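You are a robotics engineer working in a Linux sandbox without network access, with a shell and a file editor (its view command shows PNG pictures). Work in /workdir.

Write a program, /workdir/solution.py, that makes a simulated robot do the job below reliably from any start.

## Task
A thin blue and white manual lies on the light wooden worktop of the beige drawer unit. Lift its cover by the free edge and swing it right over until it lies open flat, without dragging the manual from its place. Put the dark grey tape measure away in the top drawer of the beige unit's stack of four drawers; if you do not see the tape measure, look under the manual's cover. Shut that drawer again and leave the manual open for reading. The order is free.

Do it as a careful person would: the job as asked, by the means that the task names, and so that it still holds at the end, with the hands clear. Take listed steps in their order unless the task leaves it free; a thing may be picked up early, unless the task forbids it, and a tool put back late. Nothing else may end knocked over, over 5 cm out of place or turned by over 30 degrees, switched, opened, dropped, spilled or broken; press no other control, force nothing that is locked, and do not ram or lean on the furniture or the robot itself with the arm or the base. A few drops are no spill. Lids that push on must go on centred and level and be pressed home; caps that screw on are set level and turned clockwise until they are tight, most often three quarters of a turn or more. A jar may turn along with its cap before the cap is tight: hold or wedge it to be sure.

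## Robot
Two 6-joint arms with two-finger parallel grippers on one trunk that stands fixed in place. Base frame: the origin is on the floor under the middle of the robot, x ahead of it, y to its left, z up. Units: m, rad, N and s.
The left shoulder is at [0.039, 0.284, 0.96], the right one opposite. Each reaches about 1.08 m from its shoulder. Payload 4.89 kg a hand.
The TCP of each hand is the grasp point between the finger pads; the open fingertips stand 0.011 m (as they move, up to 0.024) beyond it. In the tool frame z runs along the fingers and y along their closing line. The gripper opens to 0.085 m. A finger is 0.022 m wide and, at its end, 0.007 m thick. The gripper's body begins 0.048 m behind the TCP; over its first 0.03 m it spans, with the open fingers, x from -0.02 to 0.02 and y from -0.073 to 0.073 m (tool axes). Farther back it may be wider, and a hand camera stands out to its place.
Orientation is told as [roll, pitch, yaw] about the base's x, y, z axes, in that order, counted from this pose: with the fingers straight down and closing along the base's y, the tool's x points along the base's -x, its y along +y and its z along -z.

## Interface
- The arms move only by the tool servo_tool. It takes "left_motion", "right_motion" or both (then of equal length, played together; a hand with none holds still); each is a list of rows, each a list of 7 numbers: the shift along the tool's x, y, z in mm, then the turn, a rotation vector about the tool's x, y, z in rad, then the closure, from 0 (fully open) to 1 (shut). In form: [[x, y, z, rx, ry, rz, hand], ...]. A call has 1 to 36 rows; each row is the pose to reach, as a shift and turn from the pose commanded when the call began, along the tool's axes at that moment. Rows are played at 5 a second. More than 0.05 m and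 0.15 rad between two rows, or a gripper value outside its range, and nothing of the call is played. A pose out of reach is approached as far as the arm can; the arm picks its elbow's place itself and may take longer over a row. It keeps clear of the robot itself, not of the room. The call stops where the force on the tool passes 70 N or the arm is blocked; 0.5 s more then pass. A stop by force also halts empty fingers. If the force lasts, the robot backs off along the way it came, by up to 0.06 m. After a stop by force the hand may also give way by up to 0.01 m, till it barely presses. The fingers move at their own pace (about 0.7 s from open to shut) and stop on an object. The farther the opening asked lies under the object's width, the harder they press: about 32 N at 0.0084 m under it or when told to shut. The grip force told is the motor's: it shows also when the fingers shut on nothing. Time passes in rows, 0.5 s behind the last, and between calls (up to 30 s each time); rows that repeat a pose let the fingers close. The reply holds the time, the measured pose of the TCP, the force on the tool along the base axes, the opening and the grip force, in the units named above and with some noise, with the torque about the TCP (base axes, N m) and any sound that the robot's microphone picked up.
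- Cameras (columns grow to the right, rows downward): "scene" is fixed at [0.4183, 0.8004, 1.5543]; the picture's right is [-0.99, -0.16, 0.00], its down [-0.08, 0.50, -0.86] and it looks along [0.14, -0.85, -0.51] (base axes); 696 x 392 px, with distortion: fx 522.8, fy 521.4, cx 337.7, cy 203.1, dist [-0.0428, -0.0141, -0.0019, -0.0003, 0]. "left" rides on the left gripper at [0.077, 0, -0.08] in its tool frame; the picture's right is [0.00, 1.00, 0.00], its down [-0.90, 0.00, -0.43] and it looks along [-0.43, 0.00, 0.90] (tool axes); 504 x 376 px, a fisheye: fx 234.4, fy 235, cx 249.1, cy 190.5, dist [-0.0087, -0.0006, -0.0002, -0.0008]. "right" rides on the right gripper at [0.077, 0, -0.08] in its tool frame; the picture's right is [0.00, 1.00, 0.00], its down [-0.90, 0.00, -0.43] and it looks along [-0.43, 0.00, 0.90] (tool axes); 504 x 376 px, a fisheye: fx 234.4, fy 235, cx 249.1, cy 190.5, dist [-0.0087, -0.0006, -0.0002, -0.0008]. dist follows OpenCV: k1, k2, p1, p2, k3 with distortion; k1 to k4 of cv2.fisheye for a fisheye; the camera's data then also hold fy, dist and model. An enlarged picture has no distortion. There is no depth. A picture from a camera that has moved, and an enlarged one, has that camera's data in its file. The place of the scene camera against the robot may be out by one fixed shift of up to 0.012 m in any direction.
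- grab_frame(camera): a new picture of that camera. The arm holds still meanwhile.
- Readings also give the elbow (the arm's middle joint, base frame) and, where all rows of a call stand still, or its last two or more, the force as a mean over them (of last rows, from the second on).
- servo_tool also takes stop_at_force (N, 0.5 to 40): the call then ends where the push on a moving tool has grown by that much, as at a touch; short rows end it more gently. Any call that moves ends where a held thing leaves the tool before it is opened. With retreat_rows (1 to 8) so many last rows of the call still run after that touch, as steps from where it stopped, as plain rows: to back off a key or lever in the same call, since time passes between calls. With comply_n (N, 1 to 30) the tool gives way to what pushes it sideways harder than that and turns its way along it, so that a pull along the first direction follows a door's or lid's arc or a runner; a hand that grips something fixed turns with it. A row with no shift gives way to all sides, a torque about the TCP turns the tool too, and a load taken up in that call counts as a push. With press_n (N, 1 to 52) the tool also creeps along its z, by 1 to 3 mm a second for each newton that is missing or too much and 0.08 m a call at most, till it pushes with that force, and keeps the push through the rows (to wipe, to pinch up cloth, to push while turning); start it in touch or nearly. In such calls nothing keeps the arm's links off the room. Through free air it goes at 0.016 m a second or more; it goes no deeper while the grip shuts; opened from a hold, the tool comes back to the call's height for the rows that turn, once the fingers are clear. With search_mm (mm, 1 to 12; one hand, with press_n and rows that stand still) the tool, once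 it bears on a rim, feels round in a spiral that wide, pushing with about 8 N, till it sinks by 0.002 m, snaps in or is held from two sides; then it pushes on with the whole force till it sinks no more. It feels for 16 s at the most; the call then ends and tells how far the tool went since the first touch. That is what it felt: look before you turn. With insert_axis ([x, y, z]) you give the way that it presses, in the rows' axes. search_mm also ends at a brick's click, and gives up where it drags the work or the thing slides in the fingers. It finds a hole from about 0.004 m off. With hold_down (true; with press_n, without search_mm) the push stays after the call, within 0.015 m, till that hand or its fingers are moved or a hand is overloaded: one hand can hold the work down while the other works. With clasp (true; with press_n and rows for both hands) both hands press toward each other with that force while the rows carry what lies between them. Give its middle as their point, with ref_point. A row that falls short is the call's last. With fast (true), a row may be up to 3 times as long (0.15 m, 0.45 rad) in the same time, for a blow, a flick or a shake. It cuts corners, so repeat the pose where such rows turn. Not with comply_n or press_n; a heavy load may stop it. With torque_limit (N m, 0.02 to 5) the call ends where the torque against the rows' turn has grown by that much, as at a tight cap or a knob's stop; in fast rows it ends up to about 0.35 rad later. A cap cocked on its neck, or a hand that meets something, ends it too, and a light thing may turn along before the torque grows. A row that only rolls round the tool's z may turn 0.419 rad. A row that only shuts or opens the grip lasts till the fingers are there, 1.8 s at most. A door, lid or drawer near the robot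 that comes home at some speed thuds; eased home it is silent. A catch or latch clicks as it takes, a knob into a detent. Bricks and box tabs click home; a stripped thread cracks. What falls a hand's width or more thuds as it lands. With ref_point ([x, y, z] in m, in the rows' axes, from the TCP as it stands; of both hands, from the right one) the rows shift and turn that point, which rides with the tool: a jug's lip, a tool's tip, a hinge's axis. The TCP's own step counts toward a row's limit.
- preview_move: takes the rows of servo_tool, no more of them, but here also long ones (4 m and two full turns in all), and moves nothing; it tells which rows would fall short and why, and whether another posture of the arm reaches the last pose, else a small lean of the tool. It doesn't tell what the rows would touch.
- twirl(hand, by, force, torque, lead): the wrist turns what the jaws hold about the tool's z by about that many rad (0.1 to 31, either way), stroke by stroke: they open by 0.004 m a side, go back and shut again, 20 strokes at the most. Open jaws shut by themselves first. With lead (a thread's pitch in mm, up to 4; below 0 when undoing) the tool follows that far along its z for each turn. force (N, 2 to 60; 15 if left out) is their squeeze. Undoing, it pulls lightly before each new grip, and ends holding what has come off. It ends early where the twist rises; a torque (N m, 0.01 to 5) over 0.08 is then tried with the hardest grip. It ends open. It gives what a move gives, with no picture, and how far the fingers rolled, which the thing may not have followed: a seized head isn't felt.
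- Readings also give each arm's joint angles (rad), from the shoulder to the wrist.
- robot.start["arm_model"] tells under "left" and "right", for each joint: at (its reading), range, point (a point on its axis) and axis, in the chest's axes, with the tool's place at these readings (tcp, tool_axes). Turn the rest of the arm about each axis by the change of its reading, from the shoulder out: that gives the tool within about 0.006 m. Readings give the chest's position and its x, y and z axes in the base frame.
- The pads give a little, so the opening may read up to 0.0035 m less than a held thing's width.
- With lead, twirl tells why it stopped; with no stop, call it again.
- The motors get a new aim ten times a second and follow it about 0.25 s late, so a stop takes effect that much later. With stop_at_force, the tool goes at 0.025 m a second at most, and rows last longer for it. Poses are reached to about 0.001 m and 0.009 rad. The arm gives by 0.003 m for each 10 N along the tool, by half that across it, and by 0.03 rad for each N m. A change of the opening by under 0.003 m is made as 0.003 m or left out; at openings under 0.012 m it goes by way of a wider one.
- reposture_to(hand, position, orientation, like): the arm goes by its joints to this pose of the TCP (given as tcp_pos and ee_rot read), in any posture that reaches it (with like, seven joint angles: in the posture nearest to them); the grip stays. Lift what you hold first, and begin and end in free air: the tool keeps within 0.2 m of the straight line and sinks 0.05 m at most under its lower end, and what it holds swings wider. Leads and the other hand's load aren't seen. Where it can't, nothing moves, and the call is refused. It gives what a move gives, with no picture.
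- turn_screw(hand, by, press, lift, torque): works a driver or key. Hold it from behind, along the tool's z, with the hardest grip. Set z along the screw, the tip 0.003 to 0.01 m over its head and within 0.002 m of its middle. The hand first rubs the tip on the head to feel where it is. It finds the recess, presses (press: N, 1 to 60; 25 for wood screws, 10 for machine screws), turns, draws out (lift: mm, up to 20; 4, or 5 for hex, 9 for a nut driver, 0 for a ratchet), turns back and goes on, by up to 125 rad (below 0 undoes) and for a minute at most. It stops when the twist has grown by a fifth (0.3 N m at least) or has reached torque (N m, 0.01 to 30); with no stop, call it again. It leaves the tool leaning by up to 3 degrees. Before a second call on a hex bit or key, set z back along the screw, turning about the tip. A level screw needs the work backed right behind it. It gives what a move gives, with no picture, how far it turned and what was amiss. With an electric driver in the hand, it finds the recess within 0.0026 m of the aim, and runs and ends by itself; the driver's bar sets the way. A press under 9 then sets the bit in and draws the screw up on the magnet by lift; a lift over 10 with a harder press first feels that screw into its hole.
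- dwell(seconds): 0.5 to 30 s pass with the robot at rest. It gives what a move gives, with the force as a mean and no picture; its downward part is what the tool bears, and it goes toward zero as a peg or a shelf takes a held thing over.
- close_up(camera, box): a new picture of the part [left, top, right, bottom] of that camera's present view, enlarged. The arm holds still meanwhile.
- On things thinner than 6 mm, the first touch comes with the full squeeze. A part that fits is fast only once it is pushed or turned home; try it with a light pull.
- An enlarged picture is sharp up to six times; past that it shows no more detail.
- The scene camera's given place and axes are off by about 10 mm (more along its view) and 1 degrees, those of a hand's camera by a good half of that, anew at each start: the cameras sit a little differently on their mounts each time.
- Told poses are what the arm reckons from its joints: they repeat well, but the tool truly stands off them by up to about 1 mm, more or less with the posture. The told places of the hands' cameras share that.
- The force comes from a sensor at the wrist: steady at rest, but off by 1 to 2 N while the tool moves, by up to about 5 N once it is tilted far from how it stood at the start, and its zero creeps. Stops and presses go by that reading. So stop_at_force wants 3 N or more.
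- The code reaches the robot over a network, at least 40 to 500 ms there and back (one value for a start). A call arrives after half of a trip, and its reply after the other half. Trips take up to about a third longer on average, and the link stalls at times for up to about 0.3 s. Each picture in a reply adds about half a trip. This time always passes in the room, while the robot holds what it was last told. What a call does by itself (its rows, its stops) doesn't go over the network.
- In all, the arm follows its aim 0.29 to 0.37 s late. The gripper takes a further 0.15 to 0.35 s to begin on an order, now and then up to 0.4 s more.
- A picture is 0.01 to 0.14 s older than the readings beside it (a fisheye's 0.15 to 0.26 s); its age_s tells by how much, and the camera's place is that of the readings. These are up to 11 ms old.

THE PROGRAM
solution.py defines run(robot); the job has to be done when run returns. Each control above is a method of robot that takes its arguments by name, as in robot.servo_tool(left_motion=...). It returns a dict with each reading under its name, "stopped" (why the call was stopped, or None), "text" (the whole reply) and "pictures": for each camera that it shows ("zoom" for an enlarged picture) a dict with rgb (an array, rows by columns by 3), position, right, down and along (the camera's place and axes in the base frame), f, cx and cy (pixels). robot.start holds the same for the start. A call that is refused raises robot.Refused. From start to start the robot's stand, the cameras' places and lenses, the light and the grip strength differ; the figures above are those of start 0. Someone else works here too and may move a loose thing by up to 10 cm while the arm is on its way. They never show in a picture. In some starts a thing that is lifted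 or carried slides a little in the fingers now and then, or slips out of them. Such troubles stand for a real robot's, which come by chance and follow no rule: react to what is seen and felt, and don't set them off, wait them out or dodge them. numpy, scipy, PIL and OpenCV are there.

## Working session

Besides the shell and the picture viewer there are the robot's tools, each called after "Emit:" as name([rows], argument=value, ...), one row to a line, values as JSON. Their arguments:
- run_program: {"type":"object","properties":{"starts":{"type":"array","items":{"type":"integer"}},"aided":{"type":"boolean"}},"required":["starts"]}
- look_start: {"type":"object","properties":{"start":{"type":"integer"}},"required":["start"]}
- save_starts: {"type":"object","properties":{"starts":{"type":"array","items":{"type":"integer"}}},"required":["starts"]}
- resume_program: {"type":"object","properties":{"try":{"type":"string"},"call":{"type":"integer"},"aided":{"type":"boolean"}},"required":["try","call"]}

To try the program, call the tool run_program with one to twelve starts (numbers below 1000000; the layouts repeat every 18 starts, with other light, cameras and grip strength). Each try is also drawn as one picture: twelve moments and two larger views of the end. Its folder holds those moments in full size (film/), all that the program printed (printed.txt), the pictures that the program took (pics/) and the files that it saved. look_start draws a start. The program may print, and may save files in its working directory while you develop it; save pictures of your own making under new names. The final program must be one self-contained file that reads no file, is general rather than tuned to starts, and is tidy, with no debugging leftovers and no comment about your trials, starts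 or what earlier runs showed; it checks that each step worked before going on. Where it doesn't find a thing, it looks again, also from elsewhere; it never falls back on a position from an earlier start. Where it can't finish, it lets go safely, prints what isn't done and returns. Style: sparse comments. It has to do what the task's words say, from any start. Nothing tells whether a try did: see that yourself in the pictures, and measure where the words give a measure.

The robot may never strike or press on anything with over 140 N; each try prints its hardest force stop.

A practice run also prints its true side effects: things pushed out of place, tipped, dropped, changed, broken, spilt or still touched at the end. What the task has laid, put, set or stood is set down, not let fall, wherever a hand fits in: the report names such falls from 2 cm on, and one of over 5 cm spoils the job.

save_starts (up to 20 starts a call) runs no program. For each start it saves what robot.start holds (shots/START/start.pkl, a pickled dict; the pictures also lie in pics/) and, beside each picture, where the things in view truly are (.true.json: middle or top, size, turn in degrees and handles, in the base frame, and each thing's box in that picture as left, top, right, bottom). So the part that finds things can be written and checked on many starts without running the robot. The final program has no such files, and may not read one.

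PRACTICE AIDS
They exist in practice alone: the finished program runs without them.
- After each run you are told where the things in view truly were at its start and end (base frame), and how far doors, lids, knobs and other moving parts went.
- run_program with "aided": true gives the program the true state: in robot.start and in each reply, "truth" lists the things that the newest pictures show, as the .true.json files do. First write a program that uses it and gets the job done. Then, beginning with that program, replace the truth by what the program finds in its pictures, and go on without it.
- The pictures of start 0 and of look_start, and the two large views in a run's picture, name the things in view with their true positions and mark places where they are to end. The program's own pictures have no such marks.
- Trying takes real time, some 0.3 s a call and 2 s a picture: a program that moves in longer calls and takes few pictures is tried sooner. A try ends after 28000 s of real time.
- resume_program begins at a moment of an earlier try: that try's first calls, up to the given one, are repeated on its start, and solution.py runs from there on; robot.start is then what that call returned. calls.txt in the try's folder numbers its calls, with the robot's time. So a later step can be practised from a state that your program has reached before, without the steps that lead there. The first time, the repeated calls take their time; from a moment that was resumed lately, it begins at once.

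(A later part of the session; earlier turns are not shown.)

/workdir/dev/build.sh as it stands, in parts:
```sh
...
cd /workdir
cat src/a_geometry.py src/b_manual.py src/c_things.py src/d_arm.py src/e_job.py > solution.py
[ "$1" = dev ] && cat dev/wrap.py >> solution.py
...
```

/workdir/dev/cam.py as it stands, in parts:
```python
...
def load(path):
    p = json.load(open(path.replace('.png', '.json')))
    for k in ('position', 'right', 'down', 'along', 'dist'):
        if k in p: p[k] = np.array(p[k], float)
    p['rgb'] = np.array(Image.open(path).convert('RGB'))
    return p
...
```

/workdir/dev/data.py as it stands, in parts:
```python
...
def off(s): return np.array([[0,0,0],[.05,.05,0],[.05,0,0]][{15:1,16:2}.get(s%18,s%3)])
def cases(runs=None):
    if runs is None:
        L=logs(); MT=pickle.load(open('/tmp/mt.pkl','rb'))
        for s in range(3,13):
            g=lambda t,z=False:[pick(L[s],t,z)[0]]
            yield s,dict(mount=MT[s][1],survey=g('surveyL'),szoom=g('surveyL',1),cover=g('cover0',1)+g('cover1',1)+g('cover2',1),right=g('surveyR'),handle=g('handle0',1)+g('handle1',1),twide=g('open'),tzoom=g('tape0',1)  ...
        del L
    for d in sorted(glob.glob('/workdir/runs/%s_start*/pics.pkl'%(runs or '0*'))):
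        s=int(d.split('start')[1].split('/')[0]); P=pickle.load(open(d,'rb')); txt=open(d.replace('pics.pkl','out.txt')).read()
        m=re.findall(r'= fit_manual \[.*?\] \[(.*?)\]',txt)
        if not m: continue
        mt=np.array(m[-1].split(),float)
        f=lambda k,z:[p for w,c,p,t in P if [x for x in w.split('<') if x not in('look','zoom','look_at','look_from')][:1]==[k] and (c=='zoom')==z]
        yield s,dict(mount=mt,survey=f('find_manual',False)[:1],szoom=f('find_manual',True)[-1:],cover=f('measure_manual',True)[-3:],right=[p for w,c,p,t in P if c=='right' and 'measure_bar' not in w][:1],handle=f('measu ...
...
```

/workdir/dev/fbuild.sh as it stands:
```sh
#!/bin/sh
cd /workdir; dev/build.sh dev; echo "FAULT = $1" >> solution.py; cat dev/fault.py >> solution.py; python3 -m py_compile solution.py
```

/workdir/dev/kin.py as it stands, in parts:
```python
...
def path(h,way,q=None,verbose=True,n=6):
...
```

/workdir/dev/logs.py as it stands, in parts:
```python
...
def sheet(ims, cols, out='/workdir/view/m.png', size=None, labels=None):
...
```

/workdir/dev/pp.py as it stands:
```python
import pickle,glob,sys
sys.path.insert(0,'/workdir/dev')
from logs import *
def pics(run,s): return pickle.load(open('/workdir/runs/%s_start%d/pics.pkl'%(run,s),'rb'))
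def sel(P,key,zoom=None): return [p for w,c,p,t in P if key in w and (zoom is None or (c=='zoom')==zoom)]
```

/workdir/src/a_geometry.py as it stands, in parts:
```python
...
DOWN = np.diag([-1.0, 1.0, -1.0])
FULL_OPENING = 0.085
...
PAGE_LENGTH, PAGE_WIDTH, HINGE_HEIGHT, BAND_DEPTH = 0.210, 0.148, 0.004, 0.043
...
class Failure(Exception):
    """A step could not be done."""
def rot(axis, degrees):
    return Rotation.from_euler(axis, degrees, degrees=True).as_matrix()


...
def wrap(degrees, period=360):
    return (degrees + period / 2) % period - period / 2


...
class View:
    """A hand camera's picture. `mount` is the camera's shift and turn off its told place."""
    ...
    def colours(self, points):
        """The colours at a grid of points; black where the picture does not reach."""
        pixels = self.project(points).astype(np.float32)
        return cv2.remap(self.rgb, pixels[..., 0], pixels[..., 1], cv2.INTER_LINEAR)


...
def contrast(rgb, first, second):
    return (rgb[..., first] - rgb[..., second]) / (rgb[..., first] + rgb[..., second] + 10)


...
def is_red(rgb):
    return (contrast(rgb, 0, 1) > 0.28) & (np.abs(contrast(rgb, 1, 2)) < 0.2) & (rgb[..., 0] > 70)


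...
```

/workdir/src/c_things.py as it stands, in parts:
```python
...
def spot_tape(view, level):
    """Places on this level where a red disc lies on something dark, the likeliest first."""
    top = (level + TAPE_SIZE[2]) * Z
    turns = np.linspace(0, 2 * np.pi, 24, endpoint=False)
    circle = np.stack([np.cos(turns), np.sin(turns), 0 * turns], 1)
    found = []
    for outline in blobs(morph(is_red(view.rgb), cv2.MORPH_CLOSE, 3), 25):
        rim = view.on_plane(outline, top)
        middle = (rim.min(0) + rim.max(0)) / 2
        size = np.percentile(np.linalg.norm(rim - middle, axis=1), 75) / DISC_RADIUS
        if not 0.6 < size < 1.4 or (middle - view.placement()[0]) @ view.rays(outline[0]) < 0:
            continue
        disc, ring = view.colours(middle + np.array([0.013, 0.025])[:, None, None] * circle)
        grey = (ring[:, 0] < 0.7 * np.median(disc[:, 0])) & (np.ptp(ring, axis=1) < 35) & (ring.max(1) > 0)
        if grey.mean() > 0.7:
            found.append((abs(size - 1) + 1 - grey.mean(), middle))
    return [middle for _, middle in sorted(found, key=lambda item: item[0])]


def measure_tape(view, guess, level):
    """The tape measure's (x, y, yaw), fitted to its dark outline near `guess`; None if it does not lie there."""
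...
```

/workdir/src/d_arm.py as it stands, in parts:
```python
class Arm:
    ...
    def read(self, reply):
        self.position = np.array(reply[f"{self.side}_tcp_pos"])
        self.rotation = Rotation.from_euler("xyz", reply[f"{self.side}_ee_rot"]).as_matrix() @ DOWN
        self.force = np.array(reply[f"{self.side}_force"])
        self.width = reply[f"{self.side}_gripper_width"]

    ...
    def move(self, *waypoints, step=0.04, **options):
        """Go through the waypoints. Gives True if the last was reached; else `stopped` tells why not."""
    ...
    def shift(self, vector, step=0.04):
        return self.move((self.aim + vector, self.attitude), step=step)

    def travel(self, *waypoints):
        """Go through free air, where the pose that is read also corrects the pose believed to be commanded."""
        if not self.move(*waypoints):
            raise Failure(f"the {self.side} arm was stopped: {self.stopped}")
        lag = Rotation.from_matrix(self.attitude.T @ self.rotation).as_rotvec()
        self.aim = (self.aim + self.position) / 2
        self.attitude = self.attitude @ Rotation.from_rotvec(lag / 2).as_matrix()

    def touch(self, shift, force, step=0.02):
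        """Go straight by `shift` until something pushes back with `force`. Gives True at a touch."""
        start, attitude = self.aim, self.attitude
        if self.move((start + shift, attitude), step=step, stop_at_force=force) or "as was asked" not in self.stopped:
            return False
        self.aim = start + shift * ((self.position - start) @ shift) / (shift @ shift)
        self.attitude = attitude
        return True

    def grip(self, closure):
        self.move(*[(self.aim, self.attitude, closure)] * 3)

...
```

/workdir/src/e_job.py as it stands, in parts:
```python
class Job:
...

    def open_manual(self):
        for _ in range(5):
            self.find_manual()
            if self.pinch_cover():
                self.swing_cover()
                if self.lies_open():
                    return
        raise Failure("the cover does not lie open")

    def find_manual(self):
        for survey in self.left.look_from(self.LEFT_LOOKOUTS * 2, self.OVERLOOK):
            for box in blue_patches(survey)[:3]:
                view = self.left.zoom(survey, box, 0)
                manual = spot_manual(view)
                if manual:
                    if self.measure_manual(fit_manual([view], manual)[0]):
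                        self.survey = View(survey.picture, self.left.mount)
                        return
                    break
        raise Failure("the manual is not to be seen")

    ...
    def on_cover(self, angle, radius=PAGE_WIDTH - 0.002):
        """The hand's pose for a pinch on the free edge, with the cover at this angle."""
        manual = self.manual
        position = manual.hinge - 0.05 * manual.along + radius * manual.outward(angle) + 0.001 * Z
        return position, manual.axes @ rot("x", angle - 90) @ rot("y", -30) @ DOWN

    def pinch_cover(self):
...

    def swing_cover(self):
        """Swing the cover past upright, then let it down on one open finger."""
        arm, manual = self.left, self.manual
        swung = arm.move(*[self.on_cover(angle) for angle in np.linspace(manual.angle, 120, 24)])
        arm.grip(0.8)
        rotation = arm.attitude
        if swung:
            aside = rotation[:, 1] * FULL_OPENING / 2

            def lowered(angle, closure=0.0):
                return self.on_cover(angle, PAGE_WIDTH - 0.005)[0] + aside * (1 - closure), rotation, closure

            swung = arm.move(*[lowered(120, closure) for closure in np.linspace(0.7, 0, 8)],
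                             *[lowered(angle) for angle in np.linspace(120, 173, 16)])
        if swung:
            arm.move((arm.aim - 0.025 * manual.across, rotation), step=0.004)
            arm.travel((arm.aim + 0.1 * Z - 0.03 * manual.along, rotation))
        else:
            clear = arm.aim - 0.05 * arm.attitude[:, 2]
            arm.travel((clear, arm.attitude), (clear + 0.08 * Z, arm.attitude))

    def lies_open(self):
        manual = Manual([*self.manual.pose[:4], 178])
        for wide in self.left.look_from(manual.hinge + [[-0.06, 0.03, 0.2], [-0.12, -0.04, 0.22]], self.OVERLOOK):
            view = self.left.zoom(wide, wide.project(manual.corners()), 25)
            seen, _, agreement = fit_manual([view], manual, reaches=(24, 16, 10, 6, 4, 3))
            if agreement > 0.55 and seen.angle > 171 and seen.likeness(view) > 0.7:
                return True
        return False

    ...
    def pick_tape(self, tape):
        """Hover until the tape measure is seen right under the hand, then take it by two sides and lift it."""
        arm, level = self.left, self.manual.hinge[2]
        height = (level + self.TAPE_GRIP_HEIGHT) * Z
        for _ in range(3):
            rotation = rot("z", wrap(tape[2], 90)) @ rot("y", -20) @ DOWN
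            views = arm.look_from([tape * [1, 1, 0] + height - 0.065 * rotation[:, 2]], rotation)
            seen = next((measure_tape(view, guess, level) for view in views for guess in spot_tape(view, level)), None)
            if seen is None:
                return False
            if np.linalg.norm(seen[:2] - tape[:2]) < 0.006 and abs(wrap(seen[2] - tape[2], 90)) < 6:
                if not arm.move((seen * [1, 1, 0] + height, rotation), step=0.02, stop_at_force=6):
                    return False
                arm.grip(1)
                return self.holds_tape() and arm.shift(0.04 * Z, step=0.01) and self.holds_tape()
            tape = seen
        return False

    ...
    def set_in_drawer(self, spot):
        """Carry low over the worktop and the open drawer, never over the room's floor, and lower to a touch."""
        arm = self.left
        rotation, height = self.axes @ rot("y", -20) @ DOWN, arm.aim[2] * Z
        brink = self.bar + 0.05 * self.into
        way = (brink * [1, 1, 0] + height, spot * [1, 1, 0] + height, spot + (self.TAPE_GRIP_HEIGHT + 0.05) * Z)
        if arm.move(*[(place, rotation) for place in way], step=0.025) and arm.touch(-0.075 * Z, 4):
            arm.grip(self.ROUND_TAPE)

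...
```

```bash
cd /workdir && cat > dev/show.sh <<'EOF'
#!/bin/sh
grep -v "^previ.*every\|^grab_\|^close" /workdir/runs/$1/out.txt | sed -e 's/move<//; s/<stow_tape//; s/<open_drawer//; s/<open_manual//; s/^servo //; s/rot \[[^]]*\] //; s/the force on the tool changed.*/TOUCH/' | cut -c1-${2:-150}
EOF
chmod +x dev/show.sh; dev/show.sh 019_start28 | grep -v "look_from\|measure_bar" | awk 'NR>3' | head -42; echo ...; dev/show.sh 019_start28 220 | sed -n '/set_in_drawer/,$p' | head -40; dev/show.sh 019_start28 | grep "pull_off\|shut_drawer" | head -14
```

```text
left travel<pinch_cover<pinch t 14.5 [0.8508, 0.2923, 0.9768] F [-2.3, -3.5, 0.5] w 0.0429   
left pinch_cover<pinch t 18.0 [0.8803, 0.2475, 0.9471] F [-2.9, -3.7, 0.5] w 0.0429   
left pinch_cover<pinch t 21.6 [0.88, 0.2444, 0.9549] F [-2.2, -9.6, 15.0] w 0.0021   
left swing_cover t 29.1 [0.8702, 0.2255, 0.9972] F [-1.8, -4.8, 2.3] w 0.0023 FAULT the held thing left the tool  
left grip<swing_cover t 30.9 [0.8707, 0.2258, 0.9961] F [-2.0, -3.1, -0.1] w 0.0169   
left travel<swing_cover t 32.7 [0.8453, 0.2512, 1.1106] F [-1.9, -2.8, -0.4] w 0.0169   
   = fit_manual [  0.9168   0.1113   0.9407  -3.178  -12.1384] [-0.001  -0.0001 -0.0003 -0.0056 -0.0002  0.0009] 0.23958333333333334
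   = fit_manual [  0.922    0.1148   0.9034  -0.4909 178.    ] [-0.001  -0.0001 -0.0003 -0.0056 -0.0002  0.0009] 0.2604166666666667
   = spot_manual [ 0.9381  0.1276  0.8766 -0.248  31.5377]
   = fit_manual [ 0.93    0.1281  0.8818 -0.3386 31.9726] [-0.001  -0.0001 -0.0003 -0.0056 -0.0002  0.0009] 0.88125
   = fit_manual [ 0.9309  0.1276  0.8834 -0.1625 31.4672] [-0.0006  0.0003 -0.0006 -0.0079  0.     -0.0057] 0.8479166666666667
left travel<pinch_cover<pinch t 53.2 [0.8516, 0.2988, 0.9888] F [-2.7, -4.1, 0.3] w 0.0429   
   = lies_in_place True
left pinch_cover<pinch t 56.8 [0.8817, 0.2514, 0.9599] F [-2.9, -4.0, 0.5] w 0.0429   
left pinch_cover<pinch t 59.4 [0.8816, 0.2515, 0.9598] F [-2.6, -3.5, 0.1] w 0.0021   
left swing_cover t 68.9 [0.871, 0.1079, 1.0463] F [-0.1, -1.0, -0.8] w 0.0021 FAULT the held thing left the tool  
left grip<swing_cover t 70.7 [0.871, 0.1079, 1.0462] F [-0.1, -0.9, -1.0] w 0.0169   
left travel<swing_cover t 72.4 [0.8457, 0.1027, 1.169] F [-0.2, -1.0, -1.0] w 0.0169   
   = fit_manual [  0.9305   0.125    0.8877   0.4301 185.8493] [-0.0006  0.0003 -0.0006 -0.0079  0.     -0.0057] 0.5104166666666666
   = fit_manual [  0.9291   0.1247   0.8883   0.3784 178.    ] [-0.0006  0.0003 -0.0006 -0.0079  0.     -0.0057] 0.5
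   = spot_manual None
   = spot_manual None
   = spot_manual None
   = spot_manual None
   = spot_manual None
   = spot_manual None
   = spot_manual None
   = spot_manual None
   = spot_manual None
   = spot_manual None
   = spot_manual None
   = spot_manual None
   = spot_tape [array([0.9307, 0.2068, 0.9134])]
   = measure_tape [0.9289 0.2065 0.6493]
   = worktop_front [0.7401 0.2003 0.8804] 0.39999999999999974
right travel<flip_wrist t 109.8 [0.36, -0.1195, 1.1197] F [-0.8, -0.8, 1.0] w 0.0853   
repos right reposture<flip_wrist t 112.5 [0.4199, -0.0997, 1.1501] F [-0.5, -1.0, 0.5] w 0.0853   [-0.058, -0.398, 0.0, 2.231, 0.265, -0.55, -1.567]
   = stack_top_handle [ 0.7423 -0.1117  0.7644]
   = measure_handle [ 0.7573 -0.1101  0.7639]
   = measure_handle [ 0.7579 -0.1063  0.7706]
right travel<take_handle t 126.9 [0.6833, -0.1096, 0.7872] F [2.2, -1.1, 0.1] w 0.0307   
right touch<take_handle t 129.8 [0.7276, -0.1093, 0.7864] F [1.4, -0.8, 0.2] w 0.0307 stopped in row 4 (right hand): TOUCH
...
left set_in_drawer t 248.2 [0.825, -0.0633, 0.9502] F [-0.4, -0.4, -1.3] w 0.0 FAULT the held thing left the tool  
left grip<let_go t 249.6 [0.825, -0.0633, 0.9502] F [-0.6, -0.3, -1.5] w 0.0   
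left grip<let_go t 251.8 [0.825, -0.0633, 0.9502] F [-0.6, -0.4, -1.5] w 0.0816   
left shift<let_go t 252.9 [0.8249, -0.0633, 1.009] F [-0.2, -0.9, -1.2] w 0.0816   
left travel<look_from<find_tape t 256.1 [0.8717, 0.168, 1.0831] F [0.1, -0.4, -1.0] w 0.0853   
   = spot_tape [array([ 0.836 , -0.0498,  0.9134])]
   = measure_tape [  0.8358  -0.0457 -71.7851]
left travel<look_from<pick_tape t 259.1 [0.8145, -0.053, 0.9692] F [0.0, -0.2, -0.8] w 0.0853   
   = spot_tape [array([ 0.8034, -0.0972,  0.9134])]
   = measure_tape [  0.8024  -0.0971 -74.0855]
left travel<look_from<pick_tape t 261.0 [0.7811, -0.1025, 0.9696] F [0.2, 0.3, -0.7] w 0.0853   
   = spot_tape [array([ 0.7942, -0.1115,  0.9134])]
   = measure_tape [  0.7927  -0.112  -73.7771]
left travel<look_from<pick_tape t 262.5 [0.7713, -0.1178, 0.9705] F [-0.3, -0.1, -0.8] w 0.0853   
   = spot_tape []
left shift<let_go t 263.8 [0.7708, -0.1188, 1.0101] F [0.2, -0.2, -1.0] w 0.0853   
left travel<look_from<views_into_drawer<tape_in_drawer t 265.6 [0.6412, -0.1598, 1.0235] F [0.1, 0.2, -0.7] w 0.0853   
   = spot_tape []
left travel<look_from<views_into_drawer<tape_in_drawer t 267.8 [0.6404, -0.059, 1.0237] F [-0.1, 0.1, -0.5] w 0.0853   
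   = spot_tape []
left travel<look_from<views_into_drawer<tape_in_drawer t 269.9 [0.561, -0.1096, 1.0227] F [0.5, 0.5, -0.7] w 0.0853   
   = spot_tape []
left travel<look_from<find_tape t 273.8 [0.8719, 0.1672, 1.0843] F [-0.3, 0.0, -1.0] w 0.0853   
   = spot_tape [array([ 0.7967, -0.1102,  0.9134])]
   = measure_tape [  0.7967  -0.1057 -75.3517]
left travel<look_from<pick_tape t 277.2 [0.7745, -0.1115, 0.9704] F [-0.1, -0.1, -1.1] w 0.0853   
   = spot_tape [array([ 0.7939, -0.1113,  0.9134])]
   = measure_tape [  0.793  -0.112 -73.514]
left travel<look_from<pick_tape t 278.8 [0.7721, -0.1186, 0.9703] F [0.1, -0.2, -0.9] w 0.0853   
   = spot_tape [array([ 0.7936, -0.1111,  0.9134])]
   = measure_tape [  0.7923  -0.1116 -74.2792]
left pick_tape t 282.5 [0.7919, -0.1111, 0.909] F [-0.2, 0.0, -0.6] w 0.0853   
left grip<pick_tape t 284.9 [0.7917, -0.111, 0.9092] F [-0.7, -0.2, -0.8] w 0.0699   
left shift<pick_tape t 286.6 [0.7922, -0.1117, 0.9489] F [-0.2, -0.3, -2.8] w 0.0699   
left set_in_drawer t 294.3 [0.7975, -0.1105, 0.9506] F [-0.3, 0.3, -0.8] w 0.0 FAULT the held thing left the tool  
left grip<let_go t 295.7 [0.7975, -0.1105, 0.9506] F [-0.6, 0.2, -0.8] w 0.0   
left grip<let_go t 297.9 [0.7975, -0.1105, 0.9506] F [-0.3, 0.3, -1.1] w 0.0809   
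left shift<let_go t 298.8 [0.7959, -0.1096, 0.9697] F [-0.7, 0.1, -1.1] w 0.0809   
left travel<look_from<find_tape t 301.4 [0.8706, 0.168, 1.0834] F [-0.2, -0.6, -0.9] w 0.0853   
   = spot_tape []
right shift<pull_off_catch<off t 138.1 [0.7268, -0.1375, 0.7872] F [3.1, -4.0, 1.7] w 0.014   
right shift<pull_off_catch<off t 142.3 [0.6996, -0.1359, 0.7871] F [2.6, -1.2, 0.2] w 0.0 stopped in row 18 (right hand): the held thing left the tool
right grip<shut_drawer t 144.1 [0.6998, -0.136, 0.7873] F [2.5, -1.0, 0.1] w 0.0307   
right grip<tilt_at_bar<shut_drawer t 145.4 [0.6998, -0.136, 0.7872] F [2.6, -1.2, 0.2] w 0.0307   
right travel<tilt_at_bar<shut_drawer t 146.4 [0.6967, -0.136, 0.7869] F [2.6, -1.3, 0.1] w 0.0307   
right shut_drawer t 148.4 [0.6959, -0.1099, 0.7858] F [1.8, -0.9, 0.4] w 0.0307   
right grip<shut_drawer t 149.8 [0.6959, -0.1099, 0.786] F [1.7, -0.9, 0.3] w 0.0307   
right touch<shut_drawer t 154.6 [0.7269, -0.1094, 0.7852] F [-2.2, -0.4, -0.9] w 0.0231 stopped in row 20 (right hand): TOUCH
right travel<shut_drawer t 155.9 [0.6081, -0.1108, 0.7863] F [2.7, -0.8, 0.4] w 0.0307   
right shift<pull_off_catch<off t 187.7 [0.7263, -0.1386, 0.7871] F [4.8, 31.0, -0.2] w 0.014   
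right shift<pull_off_catch<off t 193.9 [0.6867, -0.1389, 0.7871] F [5.8, 30.9, -0.4] w 0.014   
right shift<pull_off_catch<off t 196.5 [0.6867, -0.1384, 0.7871] F [4.4, 0.6, -0.5] w 0.014   
right grip<pull_off_catch<off t 198.3 [0.6866, -0.138, 0.7869] F [2.5, -0.8, 0.1] w 0.0216   
right pull_off_catch<off t 199.7 [0.6862, -0.1094, 0.7862] F [2.1, -1.7, 0.0] w 0.0216   
```

```bash
cd /workdir && cat > /tmp/sh.py <<'EOF'
import sys; sys.path.insert(0,'/workdir/dev')
from data import *
P=pics('019',28)
lo=sel(P,'lies_open',True); pk=[p for w,c,p,t in P if 'pick_tape' in w]; ft=[p for w,c,p,t in P if 'find_tape' in w and c!='zoom']
print(len(lo),len(pk),len(ft))
sheet([p['rgb'] for p in lo[2:4]+[pk[3]]+ft[-4:-1]],3,size=(460,345))
EOF
python3 /tmp/sh.py; dev/show.sh 019_start28 | tail -32 | head -16; dev/show.sh 019_start50 | grep "= fit_man"
```

```text
5 6 8
left grip<let_go t 295.7 [0.7975, -0.1105, 0.9506] F [-0.6, 0.2, -0.8] w 0.0   
left grip<let_go t 297.9 [0.7975, -0.1105, 0.9506] F [-0.3, 0.3, -1.1] w 0.0809   
left shift<let_go t 298.8 [0.7959, -0.1096, 0.9697] F [-0.7, 0.1, -1.1] w 0.0809   
left travel<look_from<find_tape t 301.4 [0.8706, 0.168, 1.0834] F [-0.2, -0.6, -0.9] w 0.0853   
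   = spot_tape []
left travel<look_from<find_tape t 303.9 [0.751, 0.0074, 1.1035] F [0.1, -0.3, -0.8] w 0.0853   
   = spot_tape []
left travel<look_from<find_tape t 307.8 [0.7717, 0.3265, 1.1033] F [-0.2, -0.1, -1.0] w 0.0853   
   = spot_tape []
left travel<look_from<find_tape t 312.5 [0.7096, -0.1518, 1.0838] F [0.2, 0.0, -0.8] w 0.0853   
   = spot_tape []
left travel<look_from<views_into_drawer<tape_in_drawer t 314.3 [0.6407, -0.1589, 1.024] F [0.4, 0.2, -0.6] w 0.0853   
   = spot_tape []
left travel<look_from<views_into_drawer<tape_in_drawer t 316.5 [0.6412, -0.0594, 1.0226] F [0.0, 1.0, -0.7] w 0.0853   
   = spot_tape []
left travel<look_from<views_into_drawer<tape_in_drawer t 318.6 [0.5615, -0.1095, 1.0231] F [0.6, 0.6, -1.3] w 0.0853   
   = fit_manual [ 0.9319  0.0834  0.8972 -0.3494 33.0855] [0. 0. 0. 0. 0. 0.] 0.86875
   = fit_manual [ 0.9282  0.0751  0.8832 -0.0451 32.7273] [-0.0087 -0.009   0.0074  0.0056 -0.0012 -0.0043] 0.85
   = fit_manual [  0.9227   0.06     0.8984  -8.7827 178.    ] [-0.0087 -0.009   0.0074  0.0056 -0.0012 -0.0043] 0.23958333333333334
   = fit_manual [  0.9136   0.055    0.9137  -0.3797 178.    ] [-0.0087 -0.009   0.0074  0.0056 -0.0012 -0.0043] 0.21875
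   = fit_manual [ 0.9301  0.0768  0.8822 -0.1953 31.3956] [-0.0087 -0.009   0.0074  0.0056 -0.0012 -0.0043] 0.875
   = fit_manual [ 0.928   0.0777  0.8831 -0.2816 31.6709] [-0.0088 -0.0084  0.0077  0.0071  0.0004 -0.0019] 0.8520833333333334
   = fit_manual [ 0.9281  0.0771  0.8854 -0.7265 -6.5341] [-0.0088 -0.0084  0.0077  0.0071  0.0004 -0.0019] 0.5416666666666666
   = fit_manual [  0.928    0.0764   0.8866  -0.2762 178.    ] [-0.0088 -0.0084  0.0077  0.0071  0.0004 -0.0019] 0.4895833333333333
   = fit_manual [  0.9281   0.0772   0.886   -0.4861 178.4402] [-0.0088 -0.0084  0.0077  0.0071  0.0004 -0.0019] 1.0
```

View /workdir/view/m.png

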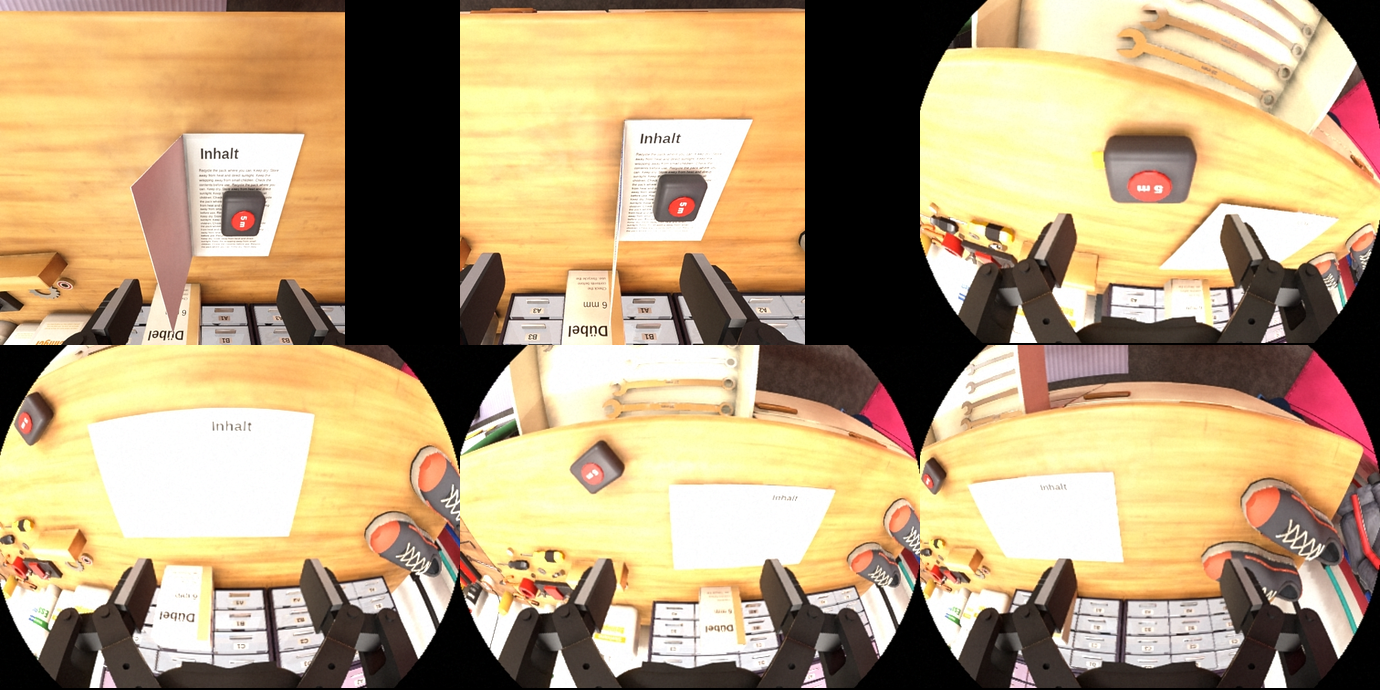

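```bash
cd /workdir && cat > /tmp/sh.py <<'EOF'
import sys; sys.path.insert(0,'/workdir/dev')
from data import *
np.set_printoptions(precision=2)
P=pics('019',28); mt=np.array([-0.0006,0.0003,-0.0006,-0.0079,0,-0.0057])
pk=[p for w,c,p,t in P if 'pick_tape' in w]; ft=[p for w,c,p,t in P if 'find_tape' in w and c!='zoom']
turns = np.linspace(0, 2 * np.pi, 24, endpoint=False)
circle = np.stack([np.cos(turns), np.sin(turns), 0 * turns], 1)
for p in pk[3:6]+ft[-5:]:
    v=View(p,mt); m=np.array([.7935,-.111,.91])
    disc, ring = v.colours(m + np.array([0.013, 0.025])[:, None, None] * circle)
    d=np.median(disc,0); print('disc',d,contrast(d,0,1).round(2),contrast(d,1,2).round(2),'ring',np.median(ring,0),np.median(np.ptp(ring,axis=1)),len(spot_tape(v,.8834)))
print('others')
for s,c in cases('01[14-7]'):
  o=[]
  for k in ('twide','hover'):
    for p in c[k]:
        v=View(p,c['mount']); T=spot_tape(v,.884)
        disc, ring = v.colours(T[0] + np.array([0.013, 0.025])[:, None, None] * circle)
        d=np.median(disc,0); o.append('%s %.2f %s'%(d.astype(int),contrast(d,0,1),np.median(ring,0).astype(int)))
  print(s,' | '.join(o))
EOF
python3 /tmp/sh.py
```

```text
disc [251.66 120.44 104.32] 0.34 0.07 ring [155.34 142.64 136.  ] 15.46875 0
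disc [248.99 121.61 105.27] 0.33 0.07 ring [153.41 137.54 134.57] 15.211914 1
disc [248.34 112.45  97.31] 0.37 0.07 ring [143.77 128.16 125.5 ] 15.106445 1
disc [240.25 110.01  94.12] 0.36 0.07 ring [156.18 130.87 126.65] 25.310059 1
disc [161.8  134.89 130.45] 0.09 0.02 ring [132.53 105.77  96.43] 35.594727 0
disc [193.01 155.79 147.1 ] 0.1 0.03 ring [243.88 153.93 144.52] 71.453125 0
disc [149.49 127.   117.05] 0.08 0.04 ring [139.63 111.07  95.21] 37.523438 0
disc [214.38 141.29 130.8 ] 0.2 0.04 ring [253.03 166.2  147.45] 94.10449 0
others
22 [231 115 110] 0.33 [113 117 123] | [206  79  73] 0.43 [84 89 95]
23 [252 101  88] 0.42 [118 108 104] | [224  87  77] 0.42 [101  92  88]
24 [248 111  94] 0.37 [121 115 110] | [218  77  63] 0.46 [90 87 84]
25 [232  84  77] 0.45 [101  95  99] | [233  69  60] 0.53 [92 86 90]
26 [217  77  77] 0.46 [83 85 96] | [206  70  70] 0.48 [83 85 94]
27 [222  84  80] 0.43 [92 89 93] | [221  75  70] 0.48 [93 90 93]
28 [254 111  96] 0.38 [137 122 119]
29 [221  60  53] 0.55 [74 69 73] | [194  51  47] 0.56 [70 66 69]
30 [221 107 102] 0.34 [119 111 113] | [198  82  80] 0.40 [91 86 87]
31 [231  93  88] 0.41 [100  98 101] | [231  88  83] 0.43 [ 99  98 100]
28 [254 122 106] 0.34 [150 134 130] | [254  99  83] 0.43 [133 119 115]
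33 [229 118 109] 0.31 [124 118 115] | [229  93  84] 0.41 [99 93 91]
35 [237 117 113] 0.33 [123 116 119] | [237 102  97] 0.39 [111 105 108]
36 [240 113 111] 0.35 [114 117 125] | [218  81  79] 0.44 [89 91 98]
37 [215  64  61] 0.52 [76 71 75] | [206  59  59] 0.53 [76 70 73]
38 [227 110 100] 0.34 [128 125 125] | [220 119 109] 0.29 [106 103 103]
39 [215  80  68] 0.44 [94 84 80] | [200  70  60] 0.46 [88 78 74]
40 [235 101  92] 0.39 [107 101 101] | [234  93  83] 0.42 [103  97  99]
41 [229  71  60] 0.51 [87 83 82] | [233  70  58] 0.52 [94 91 88]
42 [247  98  97] 0.42 [106 103 114] | [221  82  81] 0.45 [92 90 98]
43 [223 101  93] 0.37 [108 101 102] | [231  91  84] 0.42 [108 101 102]
44 [229  87  81] 0.43 [96 89 92] | [228  79  73] 0.47 [95 87 88]
45 [236 116 118] 0.33 [118 117 125]
45 [238 116 119] 0.33 [116 117 123] | [216  93  96] 0.39 [ 98  98 102]
46 [234  95  83] 0.41 [109  95  95] | [217  75  65] 0.47 [99 85 82]
47 [241  98  96] 0.41 [102 102 110] | [206  76  74] 0.44 [85 85 90]
48 [206  76  75] 0.44 [77 79 86]
49 [239 108 103] 0.37 [106 111 113] | [243 102  98] 0.40 [105 107 108]
50 [254 132 125] 0.31 [142 135 138] | [237 113 108] 0.35 [110 106 109]
48 [208  77  76] 0.44 [78 81 89] | [210  72  69] 0.47 [82 83 92]
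51 [224  92  84] 0.40 [96 93 95] | [231  82  74] 0.46 [95 92 93]
52 [224  97  91] 0.38 [101 104 107] | [198  76  70] 0.43 [85 87 91]
53 [233  93  89] 0.42 [ 98  99 104] | [235  88  84] 0.44 [ 99  98 101]
```

```bash
cd /workdir && cat > /tmp/tp.py <<'EOF'
import sys; sys.path.insert(0,'/workdir/dev')
from data import *
np.set_printoptions(precision=3)
def sets():
    P=pics('019',28); mt=np.array([-0.0006,0.0003,-0.0006,-0.0079,0,-0.0057])
    pk=[p for w,c,p,t in P if 'pick_tape' in w]; ft=[p for w,c,p,t in P if 'find_tape' in w and c!='zoom']
    for i,p in enumerate(pk[3:6]+ft[-5:-4]): yield 'b%d'%i,p,mt,np.array([.7935,-.111]),.884
    for i,p in enumerate(ft[-4:]): yield 'c%d'%i,p,mt,np.array([.789,-.126]),.884
    for s,c in cases('01[14-7]'):
        t=(np.array([.88,.155,.884])+off(s))[:2]
        for k in ('twide','hover'):
            for p in c[k]: yield '%d%s'%(s,k),p,c['mount'],t,.884
    for d in sorted(glob.glob('/workdir/runs/01[4-9]_start*/pics.pkl')):
        txt=open(d.replace('pics.pkl','out.txt')).read(); P=pickle.load(open(d,'rb'))
        m=re.findall(r'= spot_tape \[array\(\[(.*?0\.74\d*) *\]',txt)
        if m:
            mt=np.array(re.findall(r'= fit_manual \[.*?\] \[(.*?)\]',txt)[-1].split(),float)
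            yield 'dr'+d.split('start')[1][:2],sel(P,'tape_in_drawer',True)[-1],mt,np.array(m[-1].split(','),float)[:2],.713
def deg(p,rng):
    if rng is None: return p
    q=dict(p); x=(p['rgb']/255.)**2.2*np.exp(rng.uniform(-.9,.55))*rng.uniform(.88,1.12,3)
    x=cv2.GaussianBlur(np.clip(x,0,1)**(1/2.2),(0,0),rng.uniform(.3,1.1))*255+rng.normal(0,rng.uniform(0,4),x.shape)
    q['rgb']=np.clip(x,0,255).astype(np.uint8); return q
N=int(sys.argv[1]); miss=[]; extra=[]; n=0; mm=[]; E=[]
for name,p,mt,t,lev in sets():
    for k in range(N):
        v=View(deg(p,np.random.default_rng(k+len(name)*1000+int(t[0]*1e4)) if k else None),mt); T=spot_tape(v,lev); n+=1
        ok=[x for x in T if np.linalg.norm(x[:2]-t)<.02]
        if not ok: miss.append((name,k))
        elif len(sys.argv)>2 and ('hover' in name or name in('b0','b1','b2')):
            q=measure_tape(v,ok[0],lev)
            if q is None: mm.append((name,k))
            else: E.append(np.r_[(q[:2]-t)*1e3,wrap(q[2]-(-74 if name[0]=='b' else 0),90)])
        extra+=[(name,k,x[:2]) for x in T if np.linalg.norm(x[:2]-t)>=.02]
print(n,'miss',len(miss),miss[:40]); print('extra',len(extra),extra[:8]); 
if E: print('measure fail',mm,np.min(E,0),np.max(E,0))
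EOF
python3 /tmp/tp.py 6
python3 - <<'EOF'
p='/workdir/src/a_geometry.py'; s=open(p).read()
s=s.replace('''    return (contrast(rgb, 0, 1) > 0.28) & (np.abs(contrast(rgb, 1, 2)) < 0.2) & (rgb[..., 0] > 70)
''','''    redness = rgb[..., 0] - rgb[..., 1]
    return (redness > 45) & (np.abs(rgb[..., 1] - rgb[..., 2]) < 0.35 * redness)
''')
open(p,'w').write(s)
p='/workdir/src/c_things.py'; s=open(p).read()
s=s.replace('''        grey = (ring[:, 0] < 0.7 * np.median(disc[:, 0])) & (np.ptp(ring, axis=1) < 35) & (ring.max(1) > 0)
''','''        red, green, _ = np.percentile(disc[:, 0], 50), np.percentile(disc[:, 1], 25), 0
        grey = (ring[:, 0] < 0.88 * red) & (np.ptp(ring, axis=1) < 0.45 * (red - green)) & (ring.max(1) > 0)
''').replace("red, green, _ = np.percentile(disc[:, 0], 50), np.percentile(disc[:, 1], 25), 0","red, green = np.median(disc[:, 0]), np.percentile(disc[:, 1], 25)")
open(p,'w').write(s)
EOF
python3 /tmp/tp.py 6 m
```

```text
564 miss 37 [('b0', 0), ('b0', 1), ('b0', 3), ('b1', 3), ('b2', 3), ('b3', 3), ('b3', 4), ('c0', 0), ('c0', 3), ('c0', 4), ('c0', 5), ('c1', 0), ('c1', 1), ('c1', 2), ('c1', 3), ('c1', 4), ('c1', 5), ('c2', 0), ('c2', 1), ('c2', 2), ('c2', 3), ('c2', 4), ('c2', 5), ('c3', 0), ('c3', 1), ('c3', 2), ('c3', 3), ('c3', 4), ('c3', 5), ('22twide', 1), ('28twide', 1), ('28twide', 1), ('36twide', 4), ('45twide', 4), ('45twide', 4), ('50twide', 1), ('50twide', 5)]
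extra 0 []
564 miss 6 [('c2', 0), ('c2', 1), ('c2', 2), ('c2', 3), ('c2', 4), ('c2', 5)]
extra 0 []
measure fail [('b0', 3)] [-2.903 -4.79  -0.766] [4.27  1.863 6.116]
```

```bash
cd /workdir && cat > /tmp/rc.py <<'EOF'
import sys; sys.path.insert(0,'/workdir/dev')
from kin import *
exec(open('/workdir/src/a_geometry.py').read())
np.set_printoptions(precision=2,suppress=True,linewidth=200)
for yaw in (0,-40,40):
  R=rot('z',yaw)@rot('y',-20)@DOWN
  print('yaw',yaw)
  for y in (0.1,0,-.1,-.16,-.22,-.28,-.34):
    row=[]
    for x in (.7,.75,.8,.85,.9,.95,1.):
        p=np.array([x,y,.91])-.065*R[:,2]
        q,w=path('left',[([.7,0,1.],R),(p,R)],verbose=False,n=3)
        row.append('%.2f'%q[2] if w<1e-4 else ' -- ')
    print(y,row)
EOF
python3 /tmp/rc.py
```

```text
yaw 0
0.1 ['1.65', '1.51', '1.35', '1.17', '0.96', '0.68', '0.10']
0 ['1.46', '1.32', '1.15', '0.95', '0.69', '0.22', ' -- ']
-0.1 ['1.21', '1.05', '0.85', '0.58', ' -- ', ' -- ', ' -- ']
-0.16 ['1.02', '0.83', '0.58', ' -- ', ' -- ', ' -- ', ' -- ']
-0.22 ['0.77', '0.52', ' -- ', ' -- ', ' -- ', ' -- ', ' -- ']
-0.28 ['0.37', ' -- ', ' -- ', ' -- ', ' -- ', ' -- ', ' -- ']
-0.34 [' -- ', ' -- ', ' -- ', ' -- ', ' -- ', ' -- ', ' -- ']
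yaw -40
0.1 ['1.68', '1.53', '1.37', '1.18', '0.96', '0.68', ' -- ']
0 ['1.53', '1.38', '1.20', '1.00', '0.75', '0.35', ' -- ']
-0.1 ['1.32', '1.16', '0.96', '0.72', '0.33', ' -- ', ' -- ']
-0.16 ['1.16', '0.98', '0.76', '0.44', ' -- ', ' -- ', ' -- ']
-0.22 ['0.96', '0.76', '0.46', ' -- ', ' -- ', ' -- ', ' -- ']
-0.28 ['0.70', '0.40', ' -- ', ' -- ', ' -- ', ' -- ', ' -- ']
-0.34 ['0.21', ' -- ', ' -- ', ' -- ', ' -- ', ' -- ', ' -- ']
yaw 40
0.1 ['1.45', '1.30', '1.13', '0.92', '0.64', ' -- ', ' -- ']
0 ['1.22', '1.05', '0.85', '0.57', ' -- ', ' -- ', ' -- ']
-0.1 ['0.89', '0.67', '0.32', ' -- ', ' -- ', ' -- ', ' -- ']
-0.16 ['0.60', '0.20', ' -- ', ' -- ', ' -- ', ' -- ', ' -- ']
-0.22 [' -- ', ' -- ', ' -- ', ' -- ', ' -- ', ' -- ', ' -- ']
-0.28 [' -- ', ' -- ', ' -- ', ' -- ', ' -- ', ' -- ', ' -- ']
-0.34 [' -- ', ' -- ', ' -- ', ' -- ', ' -- ', ' -- ', ' -- ']
```

```bash
cd /workdir && python3 - <<'EOF'
p='src/e_job.py'; s=open(p).read()
a=s.index("    def open_manual(self):"); b=s.index("    def find_manual(self):")
s=s[:a]+'''    def open_manual(self):
        for _ in range(5):
            self.find_manual()
            if not self.pinch_cover():
                continue
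            if not self.swing_cover():
                self.tip_cover()
            if self.lies_open():
                return
        raise Failure("the cover does not lie open")

'''+s[b:]
a=s.index("    def swing_cover(self):"); b=s.index("    def lies_open(self):")
s=s[:a]+'''    def swing_cover(self):
        """Swing the cover past upright, then let it down on one open finger."""
        arm, manual = self.left, self.manual
        if not arm.move(*[self.on_cover(angle) for angle in np.linspace(manual.angle, 120, 24)]):
            return False
        arm.grip(0.8)
        rotation = arm.attitude

        def lowered(angle, closure=0.0):
            aside = rotation[:, 1] * (1 - closure) * FULL_OPENING / 2
            return self.on_cover(angle, PAGE_WIDTH - 0.005)[0] + aside, rotation, closure

        if not arm.move(*[lowered(120, closure) for closure in np.linspace(0.7, 0, 8)],
                        *[lowered(angle) for angle in np.linspace(120, 173, 16)]):
            return False
        arm.shift(-0.025 * manual.across, step=0.004)
        arm.travel((arm.aim + 0.1 * Z - 0.03 * manual.along, rotation))
        return True

    def tip_cover(self):
        """A cover that gets away near upright may stay standing, so sweep it over with the shut fingers."""
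        arm = self.left
        arm.grip(0.8)
        arm.back_off()
        arm.travel((*self.on_cover(55, PAGE_WIDTH + 0.07), 1))
        arm.move(*[self.on_cover(angle, PAGE_WIDTH - 0.005) for angle in np.linspace(55, 130, 20)], step=0.02)
        arm.back_off()

'''+s[b:]
s=s.replace('''rotation = rot("z", wrap(tape[2], 90)) @ rot("y", -20) @ DOWN''','''rotation = rot("z", wrap(tape[2] + 20, 90) - 20) @ rot("y", -20) @ DOWN''')
s=s.replace("brink = self.bar + 0.05 * self.into","brink = self.bar + self.axes @ [0.01, 0.03, 0]")
open(p,'w').write(s)
p='src/d_arm.py'; s=open(p).read()
s=s.replace('''    def touch(self, shift, force, step=0.02):''','''    def back_off(self):
        clear = self.aim - 0.05 * self.attitude[:, 2]
        self.travel((clear, self.attitude), (clear + 0.05 * Z, self.attitude))

    def touch(self, shift, force, step=0.02):''')
open(p,'w').write(s)
EOF
dev/fbuild.sh "dict(swing=[8,17], carry=[(.40,[0,0,-.6]),(.12,[0,.25,0])])"
```

```text
952 solution.py
```

Emit:
run_program(starts=[28,50,45])

```text
start 28: the program ran to its end; ended at 282 s after 187 calls; force stops 0; side effects: none; picture: runs/020_start28/film.png
truly, at the start (base frame, m): manual cover middle [0.93, 0.189, 0.924], turned to 32.7 degrees (shut 0.0, open 178.0); beige unit top drawer middle [0.952, -0.111, 0.742], slid to 0.0 (shut 0.0, open 0.4); tape measure middle [0.938, 0.205, 0.899], turned 0.0 degrees
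truly, at the end (base frame, m): manual cover middle [0.932, 0.051, 0.888], turned to 178.0 degrees (shut 0.0, open 178.0); beige unit top drawer middle [0.952, -0.111, 0.742], slid to -0.0 (shut 0.0, open 0.4); tape measure middle [0.91, -0.218, 0.728], turned 89.0 degrees; spanner middle [0.875, -0.005, 0.716], turned -92.0 degrees; spanner middle [0.919, -0.01, 0.716], turned -90.0 degrees; spanner middle [0.966, -0.026, 0.716], turned -89.0 degrees; beige unit second drawer middle [0.954, -0.111, 0.606], slid to 0.0 (shut 0.0, open 0.4)
truly, parts that move: manual cover turns from 0 (shut) to 178 (open) degrees: 32.7 at the start, 32.7 to 178 on the way, 178 at the end; beige unit top drawer slides from 0 (shut) to 400 (open) mm: 0 at the start, 0 to 276.9 on the way, -0 at the end; beige unit wide drawer slides from 0 (shut) to 400 (open) mm: 0 at the start, 0 to 0 on the way, 0 at the end; lower left rack third row third drawer slides from 0 (shut) to 122 (open) mm: -0 at the start, -0 to -0 on the way, -0 at the end; lower left rack second row third drawer slides from 0 (shut) to 122 (open) mm: 0 at the start, 0 to 0 on the way, 0 at the end; lower left rack top row third drawer slides from 0 (shut) to 122 (open) mm: -0 at the start, -0 to -0 on the way, -0 at the end; lower left rack bottom row third drawer slides from 0 (shut) to 122 (open) mm: 0 at the start, 0 to 0 on the way, 0 at the end; lower right rack third row first drawer slides from 0 (shut) to 122 (open) mm: -0 at the start, -0 to -0 on the way, -0 at the end

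start 50: the program ran to its end; ended at 67 s after 52 calls; force stops 0; side effects: none; picture: runs/020_start50/film.png
truly, at the start (base frame, m): manual cover middle [0.93, 0.139, 0.924], turned to 32.7 degrees (shut 0.0, open 178.0); beige unit top drawer middle [0.952, -0.161, 0.742], slid to 0.0 (shut 0.0, open 0.4); tape measure middle [0.938, 0.155, 0.899], turned 0.0 degrees
truly, at the end (base frame, m): manual cover middle [0.93, 0.138, 0.924], turned to 32.7 degrees (shut 0.0, open 178.0); beige unit top drawer middle [0.952, -0.161, 0.742], slid to 0.0 (shut 0.0, open 0.4); tape measure middle [0.938, 0.154, 0.899], turned 0.0 degrees
truly, parts that move: manual cover turns from 0 (shut) to 178 (open) degrees: 32.7 at the start, 32.7 to 59.6 on the way, 32.7 at the end; beige unit top drawer slides from 0 (shut) to 400 (open) mm: 0 at the start, 0 to 0 on the way, 0 at the end; beige unit wide drawer slides from 0 (shut) to 400 (open) mm: 0 at the start, 0 to 0 on the way, 0 at the end; lower left rack third row third drawer slides from 0 (shut) to 122 (open) mm: -0 at the start, -0 to -0 on the way, -0 at the end; lower left rack second row third drawer slides from 0 (shut) to 122 (open) mm: 0 at the start, 0 to 0 on the way, 0 at the end; lower left rack top row third drawer slides from 0 (shut) to 122 (open) mm: -0 at the start, -0 to -0 on the way, -0 at the end; lower left rack bottom row third drawer slides from 0 (shut) to 122 (open) mm: 0 at the start, 0 to 0 on the way, 0 at the end; lower right rack third row first drawer slides from 0 (shut) to 122 (open) mm: -0 at the start, -0 to -0 on the way, -0 at the end
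Not done: opening the manual: the left arm was stopped: out of reach
Not done: putting the tape measure away: the tape measure is not to be seen
Not done: leaving the manual open: the manual is not seen lying open

start 45: the program ran to its end; ended at 292 s after 187 calls; force stops 0; side effects: none; picture: runs/020_start45/film.png
truly, at the start (base frame, m): manual cover middle [0.88, 0.139, 0.924], turned to 32.7 degrees (shut 0.0, open 178.0); beige unit top drawer middle [0.902, -0.161, 0.742], slid to 0.0 (shut 0.0, open 0.4); tape measure middle [0.888, 0.155, 0.899], turned 0.0 degrees
truly, at the end (base frame, m): manual cover middle [0.881, 0.001, 0.888], turned to 178.0 degrees (shut 0.0, open 178.0); beige unit top drawer middle [0.902, -0.161, 0.742], slid to -0.0 (shut 0.0, open 0.4); tape measure middle [0.858, -0.262, 0.728], turned 89.0 degrees; spanner middle [0.825, -0.055, 0.716], turned -92.0 degrees; spanner middle [0.869, -0.06, 0.716], turned -90.0 degrees; spanner middle [0.916, -0.076, 0.716], turned -89.0 degrees; beige unit second drawer middle [0.904, -0.161, 0.606], slid to 0.0 (shut 0.0, open 0.4)
truly, parts that move: manual cover turns from 0 (shut) to 178 (open) degrees: 32.7 at the start, 32.7 to 178 on the way, 178 at the end; beige unit top drawer slides from 0 (shut) to 400 (open) mm: 0 at the start, 0 to 276.8 on the way, -0 at the end; beige unit wide drawer slides from 0 (shut) to 400 (open) mm: 0 at the start, 0 to 0 on the way, 0 at the end; lower left rack third row third drawer slides from 0 (shut) to 122 (open) mm: -0 at the start, -0 to -0 on the way, -0 at the end; lower left rack second row third drawer slides from 0 (shut) to 122 (open) mm: 0 at the start, 0 to 0 on the way, 0 at the end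; lower left rack top row third drawer slides from 0 (shut) to 122 (open) mm: -0 at the start, -0 to -0 on the way, -0 at the end; lower left rack bottom row third drawer slides from 0 (shut) to 122 (open) mm: 0 at the start, 0 to 0 on the way, 0 at the end; lower right rack third row first drawer slides from 0 (shut) to 122 (open) mm: -0 at the start, -0 to -0 on the way, -0 at the end
```

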